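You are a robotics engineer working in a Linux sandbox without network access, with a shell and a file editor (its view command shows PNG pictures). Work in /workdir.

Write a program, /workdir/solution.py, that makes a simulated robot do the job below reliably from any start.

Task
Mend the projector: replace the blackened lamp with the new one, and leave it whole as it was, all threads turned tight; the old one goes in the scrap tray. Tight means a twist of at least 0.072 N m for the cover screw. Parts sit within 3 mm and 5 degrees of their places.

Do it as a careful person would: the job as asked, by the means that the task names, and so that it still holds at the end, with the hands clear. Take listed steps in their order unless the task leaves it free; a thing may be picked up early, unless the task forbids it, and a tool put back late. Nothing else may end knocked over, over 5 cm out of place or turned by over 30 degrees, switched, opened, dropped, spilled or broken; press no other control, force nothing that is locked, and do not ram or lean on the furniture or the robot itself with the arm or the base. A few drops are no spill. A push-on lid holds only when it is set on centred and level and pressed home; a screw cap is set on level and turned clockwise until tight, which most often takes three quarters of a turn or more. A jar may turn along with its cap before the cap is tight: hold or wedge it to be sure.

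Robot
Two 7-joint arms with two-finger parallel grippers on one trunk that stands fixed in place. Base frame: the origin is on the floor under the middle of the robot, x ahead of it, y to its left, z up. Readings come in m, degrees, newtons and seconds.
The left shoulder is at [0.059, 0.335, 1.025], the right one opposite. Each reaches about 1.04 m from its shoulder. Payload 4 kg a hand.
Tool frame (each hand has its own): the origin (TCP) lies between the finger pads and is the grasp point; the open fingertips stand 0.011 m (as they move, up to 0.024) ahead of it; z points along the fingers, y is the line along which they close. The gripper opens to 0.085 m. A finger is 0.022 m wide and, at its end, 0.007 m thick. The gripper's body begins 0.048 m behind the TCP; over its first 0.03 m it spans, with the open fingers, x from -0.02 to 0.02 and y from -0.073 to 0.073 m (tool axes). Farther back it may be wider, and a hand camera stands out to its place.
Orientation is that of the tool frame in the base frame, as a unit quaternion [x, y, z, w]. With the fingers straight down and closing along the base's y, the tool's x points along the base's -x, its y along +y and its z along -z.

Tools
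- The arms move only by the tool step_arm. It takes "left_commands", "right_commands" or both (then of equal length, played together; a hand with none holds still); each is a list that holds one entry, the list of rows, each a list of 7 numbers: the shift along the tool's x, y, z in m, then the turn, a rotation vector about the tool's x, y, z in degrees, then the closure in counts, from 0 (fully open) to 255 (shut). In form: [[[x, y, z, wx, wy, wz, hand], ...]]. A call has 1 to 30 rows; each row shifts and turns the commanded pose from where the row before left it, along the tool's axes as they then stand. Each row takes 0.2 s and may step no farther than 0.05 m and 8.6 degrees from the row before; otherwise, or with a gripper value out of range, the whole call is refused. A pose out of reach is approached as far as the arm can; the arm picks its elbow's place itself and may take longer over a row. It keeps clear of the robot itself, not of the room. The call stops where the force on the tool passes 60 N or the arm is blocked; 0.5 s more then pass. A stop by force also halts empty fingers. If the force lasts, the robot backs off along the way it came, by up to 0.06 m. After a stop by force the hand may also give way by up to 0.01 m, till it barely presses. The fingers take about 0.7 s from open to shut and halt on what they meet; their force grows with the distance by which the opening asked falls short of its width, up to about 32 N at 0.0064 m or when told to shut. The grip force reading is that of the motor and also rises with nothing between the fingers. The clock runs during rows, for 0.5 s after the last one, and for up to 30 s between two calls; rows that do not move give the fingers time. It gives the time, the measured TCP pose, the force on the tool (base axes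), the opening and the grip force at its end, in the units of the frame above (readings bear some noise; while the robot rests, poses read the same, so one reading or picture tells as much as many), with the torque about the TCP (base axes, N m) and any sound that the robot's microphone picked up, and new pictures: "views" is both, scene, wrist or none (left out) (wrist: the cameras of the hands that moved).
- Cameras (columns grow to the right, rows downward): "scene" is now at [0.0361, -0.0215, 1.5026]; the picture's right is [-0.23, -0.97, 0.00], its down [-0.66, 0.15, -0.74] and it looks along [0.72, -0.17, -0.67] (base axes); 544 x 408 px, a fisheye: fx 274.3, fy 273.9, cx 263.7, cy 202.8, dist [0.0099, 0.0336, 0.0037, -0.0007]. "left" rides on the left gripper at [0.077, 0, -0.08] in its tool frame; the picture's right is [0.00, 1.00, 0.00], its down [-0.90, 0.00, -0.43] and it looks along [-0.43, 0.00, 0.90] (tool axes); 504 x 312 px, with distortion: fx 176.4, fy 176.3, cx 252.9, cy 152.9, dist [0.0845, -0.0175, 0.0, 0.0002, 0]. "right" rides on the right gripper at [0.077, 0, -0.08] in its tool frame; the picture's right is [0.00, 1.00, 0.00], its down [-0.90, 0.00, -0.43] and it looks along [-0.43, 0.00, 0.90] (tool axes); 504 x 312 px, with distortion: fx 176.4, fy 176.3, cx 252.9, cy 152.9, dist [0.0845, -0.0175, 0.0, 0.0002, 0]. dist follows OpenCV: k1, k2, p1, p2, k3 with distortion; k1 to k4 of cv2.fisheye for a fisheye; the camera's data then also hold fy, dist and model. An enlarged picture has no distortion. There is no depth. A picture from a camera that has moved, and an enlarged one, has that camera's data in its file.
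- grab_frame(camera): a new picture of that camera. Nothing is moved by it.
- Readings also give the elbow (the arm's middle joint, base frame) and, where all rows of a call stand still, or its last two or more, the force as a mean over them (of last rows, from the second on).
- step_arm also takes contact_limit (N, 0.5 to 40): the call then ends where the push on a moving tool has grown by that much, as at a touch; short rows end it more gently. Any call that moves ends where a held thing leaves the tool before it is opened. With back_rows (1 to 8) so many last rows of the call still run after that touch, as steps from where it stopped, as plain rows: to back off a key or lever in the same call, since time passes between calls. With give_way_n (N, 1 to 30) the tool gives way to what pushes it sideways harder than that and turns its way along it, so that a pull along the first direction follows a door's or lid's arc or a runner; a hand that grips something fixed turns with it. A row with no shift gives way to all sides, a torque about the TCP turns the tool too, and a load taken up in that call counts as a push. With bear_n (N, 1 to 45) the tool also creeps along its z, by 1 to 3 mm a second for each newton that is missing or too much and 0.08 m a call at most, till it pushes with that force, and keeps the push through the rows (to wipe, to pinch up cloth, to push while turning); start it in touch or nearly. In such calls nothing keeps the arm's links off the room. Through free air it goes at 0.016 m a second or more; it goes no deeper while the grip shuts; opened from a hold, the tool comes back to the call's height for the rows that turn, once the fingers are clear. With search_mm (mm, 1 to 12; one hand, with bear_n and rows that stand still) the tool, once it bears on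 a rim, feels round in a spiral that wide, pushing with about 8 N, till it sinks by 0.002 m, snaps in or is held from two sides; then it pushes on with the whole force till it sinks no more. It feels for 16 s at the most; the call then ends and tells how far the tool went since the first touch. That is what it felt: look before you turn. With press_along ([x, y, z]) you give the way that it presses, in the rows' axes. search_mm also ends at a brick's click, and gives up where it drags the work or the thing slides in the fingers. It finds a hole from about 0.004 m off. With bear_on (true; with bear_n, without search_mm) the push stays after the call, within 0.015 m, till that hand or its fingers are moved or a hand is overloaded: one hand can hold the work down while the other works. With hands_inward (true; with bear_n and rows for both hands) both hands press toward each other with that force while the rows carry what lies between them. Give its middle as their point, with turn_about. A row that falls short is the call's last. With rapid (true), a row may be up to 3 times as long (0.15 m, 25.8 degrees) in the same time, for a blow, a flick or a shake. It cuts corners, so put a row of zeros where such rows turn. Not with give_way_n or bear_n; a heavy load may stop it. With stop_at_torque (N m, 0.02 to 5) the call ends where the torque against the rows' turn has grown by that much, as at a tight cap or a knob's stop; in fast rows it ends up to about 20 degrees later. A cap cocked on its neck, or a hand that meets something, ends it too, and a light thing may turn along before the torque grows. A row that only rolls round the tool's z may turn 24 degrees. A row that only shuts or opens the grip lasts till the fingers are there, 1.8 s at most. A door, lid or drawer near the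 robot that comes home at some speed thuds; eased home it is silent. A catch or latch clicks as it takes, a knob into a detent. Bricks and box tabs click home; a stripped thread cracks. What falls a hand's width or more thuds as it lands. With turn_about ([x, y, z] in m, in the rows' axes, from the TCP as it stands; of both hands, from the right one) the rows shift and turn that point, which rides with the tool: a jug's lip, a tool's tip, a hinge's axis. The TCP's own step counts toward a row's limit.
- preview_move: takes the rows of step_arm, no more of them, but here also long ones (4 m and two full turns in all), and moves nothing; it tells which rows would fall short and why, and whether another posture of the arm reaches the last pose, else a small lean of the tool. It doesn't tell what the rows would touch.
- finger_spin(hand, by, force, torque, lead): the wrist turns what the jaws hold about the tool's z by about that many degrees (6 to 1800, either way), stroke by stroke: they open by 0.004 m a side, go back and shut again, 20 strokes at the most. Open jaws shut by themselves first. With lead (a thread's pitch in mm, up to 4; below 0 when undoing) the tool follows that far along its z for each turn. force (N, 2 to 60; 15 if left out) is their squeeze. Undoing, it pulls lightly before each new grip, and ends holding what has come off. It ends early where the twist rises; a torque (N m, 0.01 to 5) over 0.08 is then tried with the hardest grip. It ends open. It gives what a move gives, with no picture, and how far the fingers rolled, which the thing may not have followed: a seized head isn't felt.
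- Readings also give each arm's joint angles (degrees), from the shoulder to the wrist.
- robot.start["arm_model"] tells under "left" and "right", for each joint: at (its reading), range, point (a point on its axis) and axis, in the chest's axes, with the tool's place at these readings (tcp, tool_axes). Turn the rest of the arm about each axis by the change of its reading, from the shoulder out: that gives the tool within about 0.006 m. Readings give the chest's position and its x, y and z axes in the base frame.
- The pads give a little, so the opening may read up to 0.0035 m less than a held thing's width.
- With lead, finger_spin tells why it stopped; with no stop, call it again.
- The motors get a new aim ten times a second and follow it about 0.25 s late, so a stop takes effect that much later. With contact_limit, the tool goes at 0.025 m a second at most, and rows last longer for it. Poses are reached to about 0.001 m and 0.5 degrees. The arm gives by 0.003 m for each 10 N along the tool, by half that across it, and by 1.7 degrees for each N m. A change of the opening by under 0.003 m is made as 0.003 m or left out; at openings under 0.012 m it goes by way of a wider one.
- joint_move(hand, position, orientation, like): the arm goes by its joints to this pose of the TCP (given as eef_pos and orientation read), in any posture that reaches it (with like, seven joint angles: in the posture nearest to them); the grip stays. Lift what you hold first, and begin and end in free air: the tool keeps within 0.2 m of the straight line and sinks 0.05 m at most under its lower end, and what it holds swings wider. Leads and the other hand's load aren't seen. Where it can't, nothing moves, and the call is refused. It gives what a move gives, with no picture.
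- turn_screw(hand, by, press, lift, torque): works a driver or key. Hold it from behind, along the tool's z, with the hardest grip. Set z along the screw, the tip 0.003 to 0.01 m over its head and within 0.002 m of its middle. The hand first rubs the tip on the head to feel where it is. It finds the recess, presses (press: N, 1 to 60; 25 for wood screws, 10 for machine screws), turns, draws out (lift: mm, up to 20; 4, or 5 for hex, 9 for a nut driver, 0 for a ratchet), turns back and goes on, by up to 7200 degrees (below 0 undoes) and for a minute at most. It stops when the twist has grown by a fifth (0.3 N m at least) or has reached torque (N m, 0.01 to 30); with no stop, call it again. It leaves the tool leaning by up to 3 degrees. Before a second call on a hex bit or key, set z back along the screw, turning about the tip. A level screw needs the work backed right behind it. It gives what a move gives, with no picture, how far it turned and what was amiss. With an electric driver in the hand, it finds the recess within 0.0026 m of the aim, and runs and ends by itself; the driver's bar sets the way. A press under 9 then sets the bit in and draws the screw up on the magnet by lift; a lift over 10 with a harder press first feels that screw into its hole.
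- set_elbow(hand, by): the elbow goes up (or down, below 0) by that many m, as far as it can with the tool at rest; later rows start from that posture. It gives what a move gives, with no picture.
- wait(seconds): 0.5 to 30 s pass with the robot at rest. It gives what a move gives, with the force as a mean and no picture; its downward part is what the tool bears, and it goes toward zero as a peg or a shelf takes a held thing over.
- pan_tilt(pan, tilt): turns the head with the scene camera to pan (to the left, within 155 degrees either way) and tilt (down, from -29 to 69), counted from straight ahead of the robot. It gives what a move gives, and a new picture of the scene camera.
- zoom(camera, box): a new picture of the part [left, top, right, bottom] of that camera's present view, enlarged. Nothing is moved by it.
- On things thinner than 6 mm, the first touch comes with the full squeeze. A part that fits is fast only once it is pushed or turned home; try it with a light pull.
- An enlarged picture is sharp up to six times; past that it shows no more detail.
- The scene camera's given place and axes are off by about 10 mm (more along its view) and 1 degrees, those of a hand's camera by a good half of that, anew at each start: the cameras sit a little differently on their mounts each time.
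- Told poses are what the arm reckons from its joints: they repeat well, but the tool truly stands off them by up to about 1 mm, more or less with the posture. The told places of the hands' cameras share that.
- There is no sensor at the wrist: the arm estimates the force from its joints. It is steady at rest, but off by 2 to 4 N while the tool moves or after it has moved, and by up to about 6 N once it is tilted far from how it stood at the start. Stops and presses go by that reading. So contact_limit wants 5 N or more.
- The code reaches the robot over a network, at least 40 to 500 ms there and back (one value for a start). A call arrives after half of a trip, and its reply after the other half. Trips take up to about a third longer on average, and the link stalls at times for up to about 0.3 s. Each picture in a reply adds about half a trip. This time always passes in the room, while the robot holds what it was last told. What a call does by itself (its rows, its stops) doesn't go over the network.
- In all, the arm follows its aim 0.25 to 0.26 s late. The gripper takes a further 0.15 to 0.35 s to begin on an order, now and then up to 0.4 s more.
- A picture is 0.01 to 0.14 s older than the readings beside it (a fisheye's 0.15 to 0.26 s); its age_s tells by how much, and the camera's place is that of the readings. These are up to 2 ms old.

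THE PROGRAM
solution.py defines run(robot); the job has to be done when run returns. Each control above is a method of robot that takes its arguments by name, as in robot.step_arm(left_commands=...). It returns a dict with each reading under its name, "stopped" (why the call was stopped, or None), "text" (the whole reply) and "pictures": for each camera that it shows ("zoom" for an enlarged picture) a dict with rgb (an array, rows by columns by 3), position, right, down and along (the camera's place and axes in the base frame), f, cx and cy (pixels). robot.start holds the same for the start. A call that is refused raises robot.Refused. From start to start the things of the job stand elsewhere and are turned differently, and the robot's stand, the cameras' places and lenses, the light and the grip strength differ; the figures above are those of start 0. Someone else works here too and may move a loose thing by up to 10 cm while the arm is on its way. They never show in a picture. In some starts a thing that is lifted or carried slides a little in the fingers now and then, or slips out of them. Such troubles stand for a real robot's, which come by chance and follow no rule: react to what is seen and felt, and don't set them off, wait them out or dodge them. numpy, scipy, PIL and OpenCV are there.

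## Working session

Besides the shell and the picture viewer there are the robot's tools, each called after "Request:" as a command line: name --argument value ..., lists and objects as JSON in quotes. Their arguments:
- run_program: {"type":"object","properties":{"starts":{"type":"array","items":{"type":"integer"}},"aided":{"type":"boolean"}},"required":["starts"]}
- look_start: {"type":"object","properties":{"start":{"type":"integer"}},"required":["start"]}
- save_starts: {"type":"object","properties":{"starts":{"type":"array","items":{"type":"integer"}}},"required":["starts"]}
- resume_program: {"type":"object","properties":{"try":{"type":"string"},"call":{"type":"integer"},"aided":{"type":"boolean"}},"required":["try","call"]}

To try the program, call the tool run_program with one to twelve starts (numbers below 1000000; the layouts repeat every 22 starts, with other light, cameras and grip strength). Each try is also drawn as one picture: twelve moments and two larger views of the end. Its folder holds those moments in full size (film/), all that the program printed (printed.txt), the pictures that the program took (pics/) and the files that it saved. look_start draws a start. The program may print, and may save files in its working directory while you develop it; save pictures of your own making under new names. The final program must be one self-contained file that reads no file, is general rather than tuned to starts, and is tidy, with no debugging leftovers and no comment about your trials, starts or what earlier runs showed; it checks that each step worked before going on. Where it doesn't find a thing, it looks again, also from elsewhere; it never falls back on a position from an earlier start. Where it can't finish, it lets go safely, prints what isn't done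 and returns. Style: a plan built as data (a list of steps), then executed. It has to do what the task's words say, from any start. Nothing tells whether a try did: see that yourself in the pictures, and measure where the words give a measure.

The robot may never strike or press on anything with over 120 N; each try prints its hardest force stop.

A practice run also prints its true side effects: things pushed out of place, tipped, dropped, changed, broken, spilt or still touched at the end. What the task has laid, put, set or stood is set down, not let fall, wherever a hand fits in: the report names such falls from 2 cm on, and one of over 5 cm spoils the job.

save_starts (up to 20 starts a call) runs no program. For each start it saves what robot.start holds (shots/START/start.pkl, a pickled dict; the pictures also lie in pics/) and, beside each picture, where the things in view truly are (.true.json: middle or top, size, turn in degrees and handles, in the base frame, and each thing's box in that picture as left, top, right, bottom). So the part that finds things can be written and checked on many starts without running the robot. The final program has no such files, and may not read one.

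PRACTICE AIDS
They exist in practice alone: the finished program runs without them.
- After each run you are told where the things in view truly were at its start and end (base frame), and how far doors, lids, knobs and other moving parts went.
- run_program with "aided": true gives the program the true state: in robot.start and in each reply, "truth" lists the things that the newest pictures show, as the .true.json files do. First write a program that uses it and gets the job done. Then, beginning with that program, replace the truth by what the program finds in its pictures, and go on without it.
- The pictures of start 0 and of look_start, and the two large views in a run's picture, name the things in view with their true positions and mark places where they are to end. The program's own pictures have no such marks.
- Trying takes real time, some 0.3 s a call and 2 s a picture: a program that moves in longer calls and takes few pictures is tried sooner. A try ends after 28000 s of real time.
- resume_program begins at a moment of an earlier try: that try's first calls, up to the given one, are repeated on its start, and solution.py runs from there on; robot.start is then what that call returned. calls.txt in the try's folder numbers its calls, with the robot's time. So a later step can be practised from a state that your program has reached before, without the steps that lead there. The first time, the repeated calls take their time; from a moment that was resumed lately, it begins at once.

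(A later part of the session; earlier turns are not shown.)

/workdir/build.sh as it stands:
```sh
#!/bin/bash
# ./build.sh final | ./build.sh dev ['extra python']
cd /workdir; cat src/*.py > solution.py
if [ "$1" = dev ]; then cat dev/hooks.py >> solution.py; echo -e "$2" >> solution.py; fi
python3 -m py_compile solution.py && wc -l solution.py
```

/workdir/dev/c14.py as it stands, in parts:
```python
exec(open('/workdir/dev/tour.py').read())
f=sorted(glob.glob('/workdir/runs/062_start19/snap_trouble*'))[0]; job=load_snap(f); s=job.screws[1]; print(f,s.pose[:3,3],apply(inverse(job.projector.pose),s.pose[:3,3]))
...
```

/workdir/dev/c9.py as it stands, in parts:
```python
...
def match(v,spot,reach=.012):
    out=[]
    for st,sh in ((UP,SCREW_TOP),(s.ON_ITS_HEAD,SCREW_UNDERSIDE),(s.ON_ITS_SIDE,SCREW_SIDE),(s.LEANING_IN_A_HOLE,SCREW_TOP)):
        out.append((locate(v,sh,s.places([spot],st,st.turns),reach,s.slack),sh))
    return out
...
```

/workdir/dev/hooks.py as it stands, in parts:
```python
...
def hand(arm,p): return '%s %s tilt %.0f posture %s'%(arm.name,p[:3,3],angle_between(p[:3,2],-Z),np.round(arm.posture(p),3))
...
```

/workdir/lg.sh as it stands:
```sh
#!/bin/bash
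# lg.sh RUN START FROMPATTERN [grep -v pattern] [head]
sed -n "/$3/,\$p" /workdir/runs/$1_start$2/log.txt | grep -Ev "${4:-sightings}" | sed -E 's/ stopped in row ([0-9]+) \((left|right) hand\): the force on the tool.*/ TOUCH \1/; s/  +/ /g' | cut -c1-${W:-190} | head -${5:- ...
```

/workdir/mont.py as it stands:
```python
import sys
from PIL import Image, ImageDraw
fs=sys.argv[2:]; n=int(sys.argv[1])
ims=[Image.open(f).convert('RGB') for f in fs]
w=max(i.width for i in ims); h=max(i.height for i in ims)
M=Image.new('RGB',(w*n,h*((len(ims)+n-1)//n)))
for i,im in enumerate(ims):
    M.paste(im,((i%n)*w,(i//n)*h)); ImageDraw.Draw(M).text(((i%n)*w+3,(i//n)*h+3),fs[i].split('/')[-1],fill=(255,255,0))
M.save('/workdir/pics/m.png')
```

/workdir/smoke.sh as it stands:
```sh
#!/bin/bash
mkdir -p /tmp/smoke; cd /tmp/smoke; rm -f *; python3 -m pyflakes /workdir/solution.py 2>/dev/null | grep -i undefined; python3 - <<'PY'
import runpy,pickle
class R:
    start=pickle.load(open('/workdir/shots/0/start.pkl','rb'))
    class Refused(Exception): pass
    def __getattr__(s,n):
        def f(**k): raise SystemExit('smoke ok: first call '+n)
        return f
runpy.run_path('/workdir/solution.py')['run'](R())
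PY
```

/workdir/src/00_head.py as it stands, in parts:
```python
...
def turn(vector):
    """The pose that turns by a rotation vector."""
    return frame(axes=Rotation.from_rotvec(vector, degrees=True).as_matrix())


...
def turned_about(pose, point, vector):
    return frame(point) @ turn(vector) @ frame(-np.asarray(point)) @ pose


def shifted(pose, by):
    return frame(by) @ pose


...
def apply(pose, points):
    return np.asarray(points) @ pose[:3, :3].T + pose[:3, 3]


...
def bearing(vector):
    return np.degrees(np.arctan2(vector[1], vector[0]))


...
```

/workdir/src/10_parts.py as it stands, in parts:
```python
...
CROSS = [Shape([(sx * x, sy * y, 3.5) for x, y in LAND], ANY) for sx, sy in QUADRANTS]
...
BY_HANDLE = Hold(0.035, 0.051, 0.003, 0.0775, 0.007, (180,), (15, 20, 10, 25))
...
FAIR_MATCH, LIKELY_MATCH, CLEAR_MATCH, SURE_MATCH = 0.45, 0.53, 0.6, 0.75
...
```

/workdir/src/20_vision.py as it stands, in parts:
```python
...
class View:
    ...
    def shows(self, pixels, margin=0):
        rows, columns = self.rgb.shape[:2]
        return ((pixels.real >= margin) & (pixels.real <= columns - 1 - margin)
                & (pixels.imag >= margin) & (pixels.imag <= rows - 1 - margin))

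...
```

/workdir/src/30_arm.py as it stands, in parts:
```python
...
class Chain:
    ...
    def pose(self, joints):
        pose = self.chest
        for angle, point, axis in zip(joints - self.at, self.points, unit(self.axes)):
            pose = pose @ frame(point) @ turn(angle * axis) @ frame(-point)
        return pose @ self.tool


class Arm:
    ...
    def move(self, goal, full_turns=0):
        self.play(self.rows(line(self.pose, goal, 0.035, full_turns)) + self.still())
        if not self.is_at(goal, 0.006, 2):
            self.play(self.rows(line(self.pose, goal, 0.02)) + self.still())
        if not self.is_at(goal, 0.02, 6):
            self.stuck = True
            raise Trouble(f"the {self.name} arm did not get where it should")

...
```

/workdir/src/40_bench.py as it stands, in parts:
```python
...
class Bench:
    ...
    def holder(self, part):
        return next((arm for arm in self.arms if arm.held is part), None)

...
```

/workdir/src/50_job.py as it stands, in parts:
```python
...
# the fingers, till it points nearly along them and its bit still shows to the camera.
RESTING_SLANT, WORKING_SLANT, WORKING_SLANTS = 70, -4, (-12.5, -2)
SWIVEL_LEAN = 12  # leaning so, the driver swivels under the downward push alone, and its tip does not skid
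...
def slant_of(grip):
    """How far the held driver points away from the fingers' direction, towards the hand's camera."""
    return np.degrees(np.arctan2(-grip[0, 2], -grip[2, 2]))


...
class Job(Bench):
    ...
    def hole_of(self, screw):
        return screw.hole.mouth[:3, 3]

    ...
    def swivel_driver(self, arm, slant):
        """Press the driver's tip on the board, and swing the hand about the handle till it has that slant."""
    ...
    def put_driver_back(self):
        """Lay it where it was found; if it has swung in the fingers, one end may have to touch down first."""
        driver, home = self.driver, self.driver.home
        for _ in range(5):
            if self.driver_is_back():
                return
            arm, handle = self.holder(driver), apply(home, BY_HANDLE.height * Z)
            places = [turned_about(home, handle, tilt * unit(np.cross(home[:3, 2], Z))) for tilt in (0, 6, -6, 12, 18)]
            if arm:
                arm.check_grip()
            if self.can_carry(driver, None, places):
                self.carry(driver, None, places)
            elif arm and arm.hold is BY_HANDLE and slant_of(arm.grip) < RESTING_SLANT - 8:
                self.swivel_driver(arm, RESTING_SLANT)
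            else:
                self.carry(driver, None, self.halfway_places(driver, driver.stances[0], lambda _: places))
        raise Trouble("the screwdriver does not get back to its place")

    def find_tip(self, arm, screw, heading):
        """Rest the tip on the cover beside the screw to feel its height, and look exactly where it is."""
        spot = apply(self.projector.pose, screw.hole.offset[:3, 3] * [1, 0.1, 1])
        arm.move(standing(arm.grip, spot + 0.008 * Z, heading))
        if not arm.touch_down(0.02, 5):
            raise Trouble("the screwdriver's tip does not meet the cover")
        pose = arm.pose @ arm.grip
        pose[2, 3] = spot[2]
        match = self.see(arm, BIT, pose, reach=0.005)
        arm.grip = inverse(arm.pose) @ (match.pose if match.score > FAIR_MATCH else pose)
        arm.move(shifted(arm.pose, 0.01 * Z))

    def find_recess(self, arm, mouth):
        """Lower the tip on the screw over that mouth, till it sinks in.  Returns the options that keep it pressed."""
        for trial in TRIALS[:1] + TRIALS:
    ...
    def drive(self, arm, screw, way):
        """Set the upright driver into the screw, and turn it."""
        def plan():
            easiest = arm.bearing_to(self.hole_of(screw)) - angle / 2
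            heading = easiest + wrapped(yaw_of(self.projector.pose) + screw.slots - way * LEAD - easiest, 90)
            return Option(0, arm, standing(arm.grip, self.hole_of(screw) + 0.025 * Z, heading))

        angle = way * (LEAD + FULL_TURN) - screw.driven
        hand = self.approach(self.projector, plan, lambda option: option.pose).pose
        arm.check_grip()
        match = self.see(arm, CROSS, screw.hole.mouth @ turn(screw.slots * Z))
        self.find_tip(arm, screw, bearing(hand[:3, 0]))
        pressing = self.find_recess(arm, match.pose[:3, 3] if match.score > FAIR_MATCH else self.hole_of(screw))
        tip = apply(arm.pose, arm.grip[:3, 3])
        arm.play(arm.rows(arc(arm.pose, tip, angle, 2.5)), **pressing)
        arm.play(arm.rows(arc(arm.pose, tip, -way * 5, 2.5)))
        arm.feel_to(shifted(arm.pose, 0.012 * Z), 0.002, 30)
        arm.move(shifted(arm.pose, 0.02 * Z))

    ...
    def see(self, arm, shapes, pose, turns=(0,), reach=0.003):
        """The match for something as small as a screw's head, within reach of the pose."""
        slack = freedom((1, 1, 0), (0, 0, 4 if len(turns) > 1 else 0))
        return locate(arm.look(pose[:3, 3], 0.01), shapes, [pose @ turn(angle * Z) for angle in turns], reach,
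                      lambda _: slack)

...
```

View /workdir/pics/m.png

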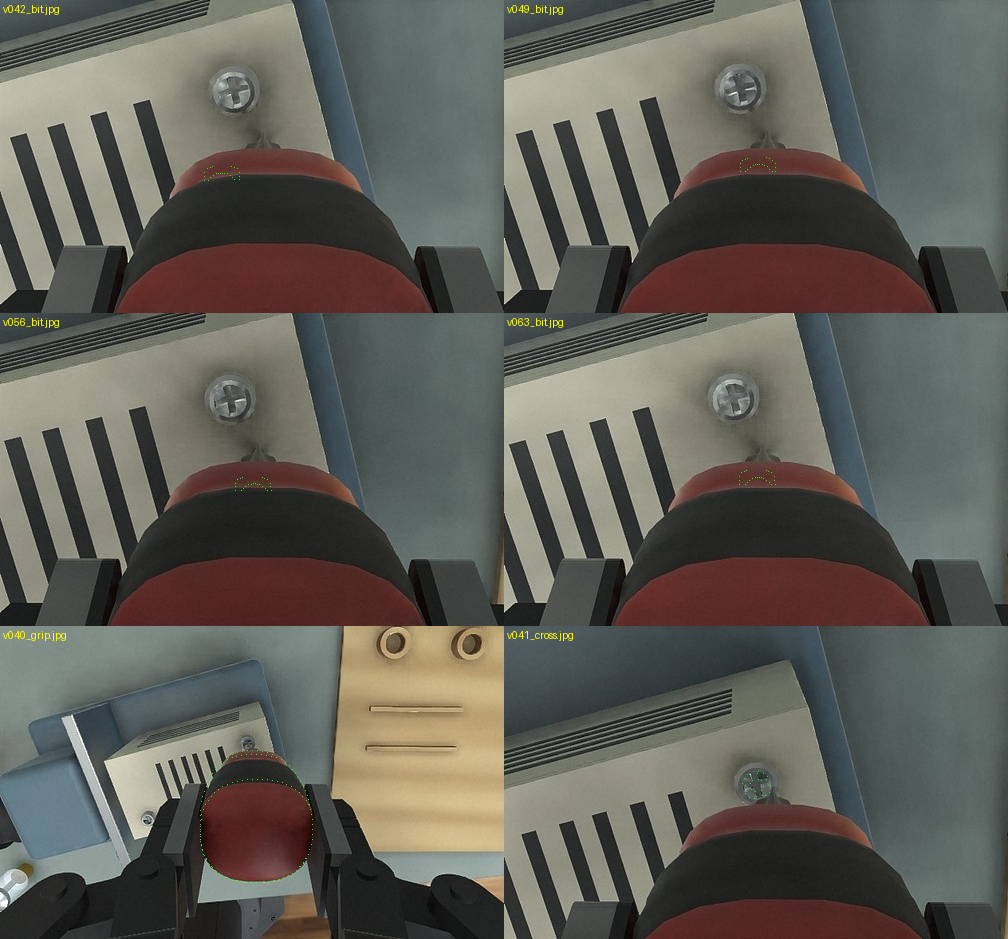

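```bash
cd /workdir; for s in 3 10 2 20; do echo start $s; grep -E 'swivelled|ready slant| bit ' runs/070_start$s/log.txt | cut -c1-150; done; python3 mont.py 3 runs/070_start20/v0{70,88,95}_bit.jpg $(ls runs/070_start3/*_bit.jpg | head -3) $(ls runs/070_start10/*_bit.jpg | head -3) $(ls runs/070_start2/*_bit.jpg | head -3)
```

```text
start 3
  218 c156   swivelled right slant -4.0 tip [-0.0079 -0.0005  0.0899] handle [-0.0025  0.0003  0.0126] w 0.0337 g 44.8
  218 c157   ready slant -10.4
  231 c166   bit v040 score 0.83 off [ 1.7 -2.4  0. ] true [([11.9, -3.7, -0.3], -118.0, 0)]
  252 c182   ready slant -10.9
  266 c191   bit v047 score 0.90 off [3.1 1.  0. ] true [([-14.9, 5.0, -0.7], -118.0, 0)]
  456 c312   swivelled right slant -4.0 tip [-0.0086 -0.0002  0.0887] handle [-0.0032  0.0003  0.0114] w 0.0337 g 44.9
  456 c313   ready slant -12.0
  474 c322   bit v075 score 0.91 off [2.3 0.3 0. ] true [([9.9, -7.3, -0.1], -82.0, 0)]
  515 c346   swivelled right slant -4.0 tip [-0.0048  0.0005  0.0894] handle [0.0006 0.0001 0.0121] w 0.0337 g 44.3
  515 c347   ready slant -11.4
  529 c356   bit v083 score 0.97 off [1.4 0.3 0. ] true []
  579 c385   swivelled right slant 70.0 tip [0.0735 0.0004 0.0363] handle [ 0.0007 -0.      0.0098] w 0.034 g 44.6
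start 10
  343 c201   swivelled left slant -4.0 tip [-0.008   0.0007  0.0888] handle [-0.0026 -0.0001  0.0115] w 0.0336 g 31.9
  343 c202   ready slant -9.7
  357 c212   bit v048 score 0.96 off [ 1.4 -1.4  0. ] true [([7.6, 12.5, 0.6], -45.0, 0)]
  379 c228   ready slant -10.6
  392 c237   bit v055 score 0.87 off [-2.2  4.1  0. ] true [([-7.2, -12.6, 0.5], -45.0, 0)]
  442 c266   swivelled left slant 70.0 tip [0.0711 0.0005 0.0392] handle [-0.0017  0.0001  0.0127] w 0.0336 g 31.6
  528 c322   swivelled left slant -4.0 tip [-0.0128 -0.0002  0.0894] handle [-0.0074 -0.0002  0.0121] w 0.034 g 31.5
  548 c331   swivelled left slant -4.0 tip [-0.0063 -0.0001  0.0934] handle [-0.0009  0.      0.0161] w 0.034 g 31.5
  548 c332   ready slant -6.8
  573 c349   bit v076 score 0.95 off [1.5 0.6 0. ] true [([6.8, 11.0, 1.3], -10.0, 0)]
  595 c365   ready slant -7.0
  607 c374   bit v083 score 0.98 off [1.  0.3 0. ] true [([-10.4, -8.8, 0.6], -9.0, 0)]
  655 c403   swivelled left slant 70.0 tip [ 0.0764 -0.      0.0397] handle [0.0035 0.0001 0.0132] w 0.0336 g 32.0
start 2
  318 c199   swivelled right slant -4.0 tip [-0.0092  0.0001  0.0892] handle [-0.0038 -0.0002  0.0119] w 0.0336 g 24.7
  318 c200   ready slant -9.9
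  334 c209   bit v042 score 0.88 off [ 2.9 -0.4  0. ] true [([10.6, 3.5, 0.6], -77.0, 0)]
  353 c223   ready slant -9.7
  368 c232   bit v049 score 0.97 off [ 1.8 -0.4  0. ] true [([-15.2, -3.4, 0.3], -77.0, 0)]
  414 c258   swivelled right slant 70.0 tip [ 0.0715 -0.0006  0.0385] handle [-0.0013 -0.0001  0.012 ] w 0.0336 g 24.6
  502 c315   swivelled right slant -4.0 tip [-0.0107 -0.0004  0.0876] handle [-0.0053 -0.0002  0.0103] w 0.034 g 30.0
  502 c316   ready slant -9.7
  517 c325   bit v067 score 0.95 off [1.1 2.  0. ] true [([11.4, 0.8, 0.5], -37.0, 0)]
  539 c341   ready slant -9.4
  554 c350   bit v074 score 0.97 off [1.2 1.  0. ] true [([-14.5, -5.1, 0.8], -41.0, 0)]
  601 c376   swivelled right slant 70.0 tip [ 0.0728 -0.0009  0.039 ] handle [-0.     -0.0001  0.0125] w 0.0336 g 29.8
start 20
  379 c201   swivelled right slant -4.0 tip [-0.0077 -0.0023  0.0901] handle [-0.0023 -0.0002  0.0128] w 0.034 g 26.4
  379 c202   ready slant -10.2
  395 c211   bit v042 score 0.23 off [-0.8  5.7  0. ] true [([15.1, -3.0, 0.8], -80.0, 0)]
  440 c241   ready slant -10.1
  455 c250   bit v049 score 0.31 off [0.  0.5 0. ] true [([14.4, 2.1, 0.8], -80.0, 0)]
  498 c279   ready slant -10.0
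  514 c288   bit v056 score 0.08 off [-1.  -0.3  0. ] true [([15.9, 3.5, 0.9], -80.0, 0)]
  559 c318   ready slant -9.6
  574 c327   bit v063 score 0.30 off [-0.4 -0.3  0. ] true [([15.2, 3.0, 0.9], -79.0, 0)]
  629 c363   ready slant -9.9
  646 c372   bit v070 score 0.18 off [-1.3  1.7  0. ] true [([-10.1, -4.8, 0.9], -80.0, 0)]
  700 c400   swivelled right slant 70.0 tip [ 0.0749 -0.0013  0.035 ] handle [ 0.0021 -0.0001  0.0085] w 0.0337 g 26.6
  798 c456   swivelled right slant -4.0 tip [-0.0083  0.0003  0.0896] handle [-0.0029 -0.0003  0.0123] w 0.0337 g 27.0
  798 c457   ready slant -8.8
  816 c466   bit v088 score 0.86 off [0.3 0.7 0. ] true [([13.7, 2.8, 0.8], -41.0, 0)]
  841 c482   ready slant -9.0
  857 c491   bit v095 score 0.68 off [0.9 1.5 0. ] true [([-13.0, -4.6, 0.7], -44.0, 0)]
  910 c518   swivelled right slant 70.0 tip [0.0726 0.0002 0.0374] handle [-0.0002  0.      0.0109] w 0.0337 g 27.0
```

View /workdir/pics/m.png

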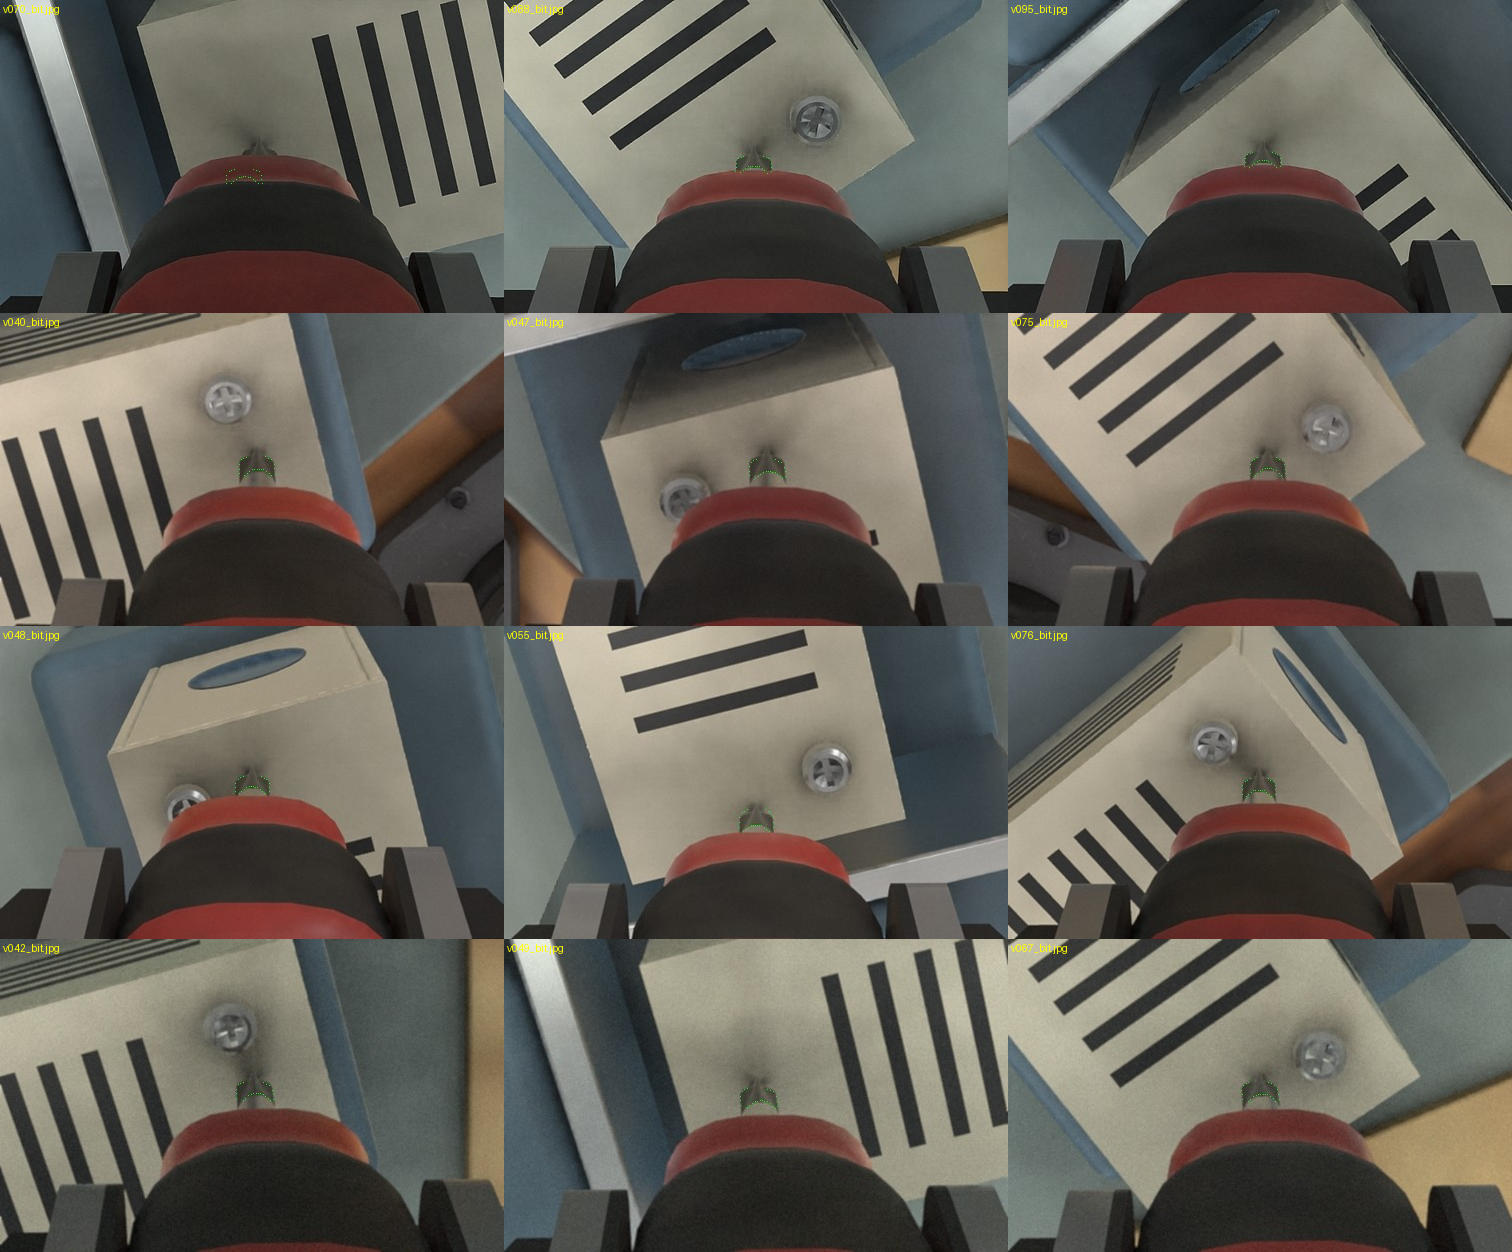

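```bash
cd /workdir; grep -n TROUBLE runs/070_start{3,2,10}/log.txt | cut -c1-200; W=210 ./lg.sh 070 3 'STEP 5' 'sightings| tip ' 70
```

```text
runs/070_start3/log.txt:40:  152 c111 TROUBLE the screwdriver slipped out of the fingers ['drive_screws', 'ready_driver', 'take_driver', 'take', 'move', 'pl', 'play', 'read']
runs/070_start3/log.txt:114:  293 c208 TROUBLE the screwdriver slipped out of the fingers ['put_driver_back', 'put_driver_back', 'swivel_driver', 'go', 'travel', 'move', 'pl', 'play', 'read']
runs/070_start3/log.txt:125:  346 c240 TROUBLE the screwdriver does not rest on the table ['put_driver_back', 'put_driver_back', 'carry', 'put']
runs/070_start3/log.txt:133:  369 c256 TROUBLE the screwdriver does not rest on the table ['put_driver_back', 'put_driver_back', 'carry', 'put']
runs/070_start2/log.txt:211:  616 c385 TROUBLE the screwdriver slipped out of the fingers ['put_driver_back', 'put_driver_back', 'carry', 'put', 'feel_to', 'pl', 'play', 'read']
 288 c206 STEP 5 lay the screwdriver down real 341
 288 c207 grip screwdriver v050 sc 0.74 moved [-3.1 -1.5 -0. ] turn [-0.1 -0.1 0.3] w 0.0337 new err [-1.6 -2.2 0.1] yaw -91.4/85.0 tilt 1.5/82
 293 c208 right 10 {} [0.6715, -0.3291, 0.9998] F [0.0, -0.3, -1.0] T 0.05 w 0.0 g 34.3 j [-25, 52, -41, 47, 8, 87, 87] stopped in row 10 (right hand): the held thing left the tool; the comm heard: thud
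 293 c208 TROUBLE the screwdriver slipped out of the fingers ['put_driver_back', 'put_driver_back', 'swivel_driver', 'go', 'travel', 'move', 'pl', 'play', 'read']
 296 c210 STEP 5 lay the screwdriver down real 350
 303 c213 examine right screwdriver v051 score 0.95 [ 0.6642 -0.2906 0.7558] d 0.26 err [-2.1 0.3 -0. ] yaw -87.9/90.0 tilt 83.5/22
 303 c214 examine right screwdriver v052 score 0.95 [ 0.6639 -0.2905 0.7558] d 0.26 err [-2.3 0.5 -0. ] yaw -87.9/90.0 tilt 83.5/22
 303 c214 plan screwdriver cost 1.2 right [ 0.6669 -0.3711 0.7784] tilt 15 posture [ 0.624 58.129 16.64 61.766 111.385]
 312 c218 examine right screwdriver v053 score 0.92 [ 0.6653 -0.2923 0.7564] d 0.21 err [-0.9 -1.4 0.6] yaw -87.7/90.0 tilt 83.5/22
 327 c228 taken screwdriver w 0.0355 g 44.1 j [-26.0, 56.8, -35.4, 59.8, 14.9, 71.0, 91.3]
 327 c229 grip screwdriver v054 sc 0.86 moved [ 0.3 -0.3 0.5] turn [ 0. -0. -0.4] w 0.0355 new err [-1. -0.1 0.4] yaw -87.4/90.0 tilt 83.4/22
 337 c234 grip screwdriver v055 sc 0.88 moved [ 0. 0.1 -0. ] turn [0. 0.1 0.1] w 0.0355 new err [1.3 1.2 0.2] yaw 86.9/-96.0 tilt 66.1/27
 346 c239 right 30 {'contact_limit': 6} [0.7302, -0.1722, 0.797] F [0.0, 0.0, -1.7] T 0.01 w 0.0355 g 44.7 j [15, 66, 11, 41, -13, 74, -101] TOUCH 7
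 346 c240 grip screwdriver v056 sc 0.86 moved [ 0.2 -0. -0.3] turn [ 0. -0.1 -0.2] w 0.0355 new err [1.2 0.8 0.3] yaw 86.9/-95.0 tilt 65.8/27
 346 c240 TROUBLE the screwdriver does not rest on the table ['put_driver_back', 'put_driver_back', 'carry', 'put']
 351 c242 STEP 5 lay the screwdriver down real 400
 351 c243 grip screwdriver v057 sc 0.86 moved [-0. 0.1 0.1] turn [0. 0.8 0.2] w 0.0355 new err [0.7 0.6 0.2] yaw 86.8/-96.0 tilt 66.4/27
 351 c243 taken screwdriver w 0.0355 g 44.3 j [13.6, 59.1, 11.5, 20.0, -12.9, 101.2, -103.7]
 351 c244 grip screwdriver v058 sc 0.87 moved [-0.1 0. 0.2] turn [ 0. -0.3 0.1] w 0.0355 new err [0.8 0.6 0.2] yaw 86.7/-96.0 tilt 66.2/27
 358 c248 grip screwdriver v059 sc 0.88 moved [-0.1 0. 0.2] turn [ 0. -0.2 0. ] w 0.0355 new err [0.5 1. 0. ] yaw 86.7/-95.0 tilt 65.3/28
 369 c255 right 30 {'contact_limit': 6} [0.7307, -0.1735, 0.7957] F [-0.4, -0.8, -1.7] T 0.05 w 0.0355 g 44.7 j [15, 67, 11, 40, -14, 74, -100] TOUCH 8
 369 c256 grip screwdriver v060 sc 0.85 moved [ 0.8 -0.3 -2. ] turn [ 0. 1.2 -0.3] w 0.0355 new err [0.8 0.4 0.3] yaw 87.4/-95.0 tilt 67.0/26
 369 c256 TROUBLE the screwdriver does not rest on the table ['put_driver_back', 'put_driver_back', 'carry', 'put']
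 374 c258 STEP 5 lay the screwdriver down real 426
 374 c259 grip screwdriver v061 sc 0.86 moved [-0.2 0.1 0.4] turn [0. 0.4 0.1] w 0.0355 new err [ 1.2 1. -0.3] yaw 87.2/-95.0 tilt 67.2/27
 374 c259 taken screwdriver w 0.0355 g 45.2 j [13.6, 57.9, 11.6, 22.6, -13.0, 99.6, -102.9]
 374 c260 grip screwdriver v062 sc 0.86 moved [ 0.1 0. -0.2] turn [ 0. 0.1 -0. ] w 0.0355 new err [ 1.1 1. -0.2] yaw 87.3/-95.0 tilt 67.4/27
 381 c264 grip screwdriver v063 sc 0.84 moved [ 0.1 0. -0.2] turn [ 0. -0.3 0.1] w 0.0355 new err [ 1.1 0.3 -0.1] yaw 86.9/-95.0 tilt 65.1/27
 393 c269 right 30 {'contact_limit': 6} [0.7314, -0.1723, 0.7826] F [1.1, 0.9, -1.5] T -0.03 w 0.0355 g 44.9 j [14, 67, 10, 42, -15, 71, -99] TOUCH 22
 399 c274 examine right screwdriver v064 score 0.90 [ 0.728 -0.2474 0.7573] d 0.18 err [0.4 0.7 1.5] yaw 89.6/-92.0 tilt 83.5/22
 399 c274 STEP 18 tighten the cover screws real 452
 399 c274 plan projector cost 1.2 right [ 0.5805 -0.0029 0.947 ] tilt 10 posture [ 0.663 48.117 10.025 81.537 -99.038]
 405 c278 examine right projector v065 score 0.99 [ 0.6203 -0.0187 0.8076] d 0.24 err [-0.8 0.8 0.4] yaw -118.0/-118.0 tilt 0.0/0
 405 c279 slots 0 v066 score 0.81 bearing 8.2 off [0.1 0.5] true [8.0] [(-82.0, 0, 0.888, [0.6, 0.0])]
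 405 c279 DRIVEN 0 0
 405 c279 plan projector cost 1.1 right [0.5649 0.0509 0.9467] tilt 10 posture [ 0.658 47.221 9.787 76.211 -74.036]
 410 c283 examine right projector v067 score 0.98 [ 0.6204 -0.0186 0.8071] d 0.24 err [-0.7 0.9 -0.1] yaw -118.0/-118.0 tilt 0.0/0
 410 c284 slots 1 v068 score 0.86 bearing 7.1 off [-0.4 -0.7] true [8.0] [(-82.0, 0, 0.888, [0.7, -0.6])]
 410 c284 DRIVEN 1 0
 410 c284 plan screwdriver cost 3.2 right [ 0.7286 -0.1681 0.7793] tilt 10 posture [ 0.708 71.733 9.618 79.991 -110.593]
 416 c288 examine right screwdriver v069 score 0.82 [ 0.728 -0.2469 0.7563] d 0.20 err [0.2 1.2 0.5] yaw 89.6/-92.0 tilt 83.5/22
 431 c298 taken screwdriver w 0.0355 g 45.0 j [21.4, 66.8, 16.8, 27.7, -5.6, 88.7, -104.2]
 431 c299 grip screwdriver v070 sc 0.87 moved [ 0.6 -0.5 -0.4] turn [ 0. 1. -0.4] w 0.0355 new err [ 0.5 1.1 -0.9] yaw 90.2/-92.0 tilt 84.3/22
 442 c303 right 30 {'contact_limit': 6} [0.6761, -0.1715, 0.8311] F [1.3, 0.8, -0.5] T 0.38 w 0.0355 g 45.1 j [-22, 77, -24, 58, -48, 76, -52] TOUCH 19
 444 c304 right 4 {'bear_n': 24.38} [0.677, -0.1724, 0.8309] F [-4.8, -1.7, 22.7] T 0.49 w 0.0355 g 44.8 j [-22, 78, -24, 57, -48, 77, -53] 
 445 c305 right 5 {'bear_n': 24.38} [0.6785, -0.1869, 0.8292] F [-0.9, -1.1, 22.2] T 0.34 w 0.0355 g 44.3 j [-24, 79, -24, 56, -48, 78, -52] 
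 447 c306 right 5 {'bear_n': 24.38} [0.6796, -0.1891, 0.8307] F [2.0, -1.0, 25.8] T 0.16 w 0.0348 g 44.5 j [-20, 70, -19, 62, -44, 71, -56] 
 449 c307 right 5 {'bear_n': 24.38} [0.6772, -0.1849, 0.8338] F [2.8, 1.5, 26.3] T 0.32 w 0.034 g 44.3 j [-14, 63, -13, 63, -39, 68, -64] 
 450 c308 right 5 {'bear_n': 24.38} [0.6761, -0.1848, 0.8354] F [-0.2, 0.3, 23.9] T 0.06 w 0.034 g 44.6 j [-5, 57, -6, 65, -32, 64, -72] 
 452 c309 right 5 {'bear_n': 24.38} [0.6767, -0.1819, 0.8367] F [-1.1, 1.5, 23.5] T 0.1 w 0.034 g 44.4 j [4, 54, 2, 63, -25, 64, -82] 
 454 c310 right 5 {'bear_n': 24.38} [0.6766, -0.183, 0.8349] F [-2.3, -0.8, 24.7] T 0.15 w 0.0337 g 45.0 j [14, 54, 9, 60, -17, 66, -92] 
 456 c313 grip screwdriver v071 sc 0.68 moved [-7. -0.1 -0.7] turn [-0.1 -8. -0.8] w 0.0337 new err [0.3 2.1 0.7] yaw 90.8/96.0 tilt 19.9/100
 456 c313 ready slant -12.0
 456 c313 plan projector cost 0.0 right [ 0.6337 -0.0508 0.9109] tilt 156 posture [ 0.864 117.345 178.552 141.366 -177.323]
 466 c317 examine right projector v072 score 0.97 [ 0.6202 -0.0193 0.8076] d 0.29 err [-0.7 0.2 0.4] yaw -118.1/-118.0 tilt 0.0/0
 466 c318 grip screwdriver v073 sc 0.67 moved [ 0. -0.1 -0.5] turn [ 0. -0.3 -0.1] w 0.0337 new err [-2.2 -0.3 0.9] yaw -155.9/15.0 tilt 0.5/81
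 466 c319 cross v074 score 0.32 off [0.4 0.2 0. ] true [([0.3, 0.3, -0.1], -82.0, 0)]
 474 c321 right 21 {'contact_limit': 5} [0.6017, -0.0527, 0.9733] F [0.1, 0.1, -1.6] T 0.06 w 0.0337 g 44.5 j [22, 36, -9, 72, 7, 61, -9] TOUCH 12
 474 c322 bit v075 score 0.91 off [2.3 0.3 0. ] true [([9.9, -7.3, -0.1], -82.0, 0)]
 480 c327 right 8 {'contact_limit': 5} [0.6112, -0.0603, 0.9752] F [0.5, -0.2, -0.2] T 0.05 w 0.0337 g 44.4 j [21, 36, -9, 70, 7, 61, -8] TOUCH 8
 481 c328 right 3 {'bear_n': 8.0} [0.6111, -0.0603, 0.9752] F [-1.6, -1.5, 7.6] T 0.07 w 0.0337 g 44.5 j [22, 36, -9, 70, 7, 61, -8] 
 487 c329 right 25 {'bear_n': 8.0} [0.6117, -0.054, 0.974] F [-1.8, -0.2, 6.8] T 0.15 w 0.0337 g 44.8 j [37, 42, 10, 60, 5, 73, -67] 
 488 c330 right 3 {} [0.6118, -0.0544, 0.974] F [-1.0, 0.2, 6.4] T -0.01 w 0.0337 g 44.8 j [36, 41, 9, 61, 5, 72, -63] 
 490 c331 right 7 {'contact_limit': 30} [0.6114, -0.055, 0.9793] F [0.1, 0.4, -2.9] T 0.01 w 0.0337 g 44.0 j [36, 41, 9, 60, 5, 73, -63] 
 491 c332 plan projector cost 0.8 right [ 0.5754 -0.0381 0.9146] tilt 158 posture [ 0.773 120.865 156.473 133.061 -115.476]
 494 c336 examine right projector v076 score 0.99 [ 0.6202 -0.0188 0.8076] d 0.29 err [-0.9 0.7 0.4] yaw -118.0/-118.0 tilt 0.0/0
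 494 c337 slots 0 v077 score 0.76 bearing 58.4 off [0.2 0.6] true [58.0] [(-122.0, 0, 0.887, [0.7, 0.1])]
 494 c337 DRIVEN 0 -40
 494 c338 grip screwdriver v078 sc 0.63 moved [-2.8 0.1 -0.7] turn [-0.2 -0.2 -0.8] w 0.0337 new err [-2.2 1.6 0.4] yaw 151.5/-36.0 tilt 2.6/83
 510 c342 right 30 {'contact_limit': 6} [0.6663, -0.1787, 0.8348] F [1.3, 0.7, -0.2] T 0.11 w 0.0337 g 44.9 j [-9, 48, -23, 83, -4, 36, 58] TOUCH 21
```

```bash
cd /workdir; cp -r src src_old_070; cat > /tmp/e.py <<'EOF'
import sys; sys.path.insert(0,'/workdir/dev'); from ed import *
sub(J,"RESTING_SLANT, WORKING_SLANT, WORKING_SLANTS = 70, -4, (-12.5, -2)","RESTING_SLANT, WORKING_SLANT, WORKING_SLANTS = 70, -2, (-11.5, 2)")
sub(J,"""            arm, handle = self.holder(driver), apply(home, BY_HANDLE.height * Z)
            places = [turned_about(home, handle, tilt""","""            arm, shaft = self.holder(driver), apply(home, 0.03 * Z)
            places = [turned_about(home, shaft, tilt""")
sub(J,'''to feel its height, and look exactly where it is."""''','''to feel its height, and look exactly where it is.
        Tells whether it shows."""''')
sub(J,"""        arm.move(shifted(arm.pose, 0.01 * Z))

    def find_recess""","""        arm.move(shifted(arm.pose, 0.01 * Z))
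        return match.score > FAIR_MATCH

    def find_recess""")
sub(J,"""        match = self.see(arm, CROSS, screw.hole.mouth @ turn(screw.slots * Z))
        self.find_tip(arm, screw, bearing(hand[:3, 0]))
        pressing = self.find_recess(arm, match.pose[:3, 3] if match.score > FAIR_MATCH else self.hole_of(screw))
""","""        if not self.find_tip(arm, screw, bearing(hand[:3, 0])) and slant_of(arm.grip) < -6:
            self.swivel_driver(arm, 0)
            return
        pressing = self.find_recess(arm, self.hole_of(screw))
""")
EOF
python3 /tmp/e.py; ./build.sh dev; ./smoke.sh
```

```text
2314 solution.py
smoke ok: first call step_arm
```

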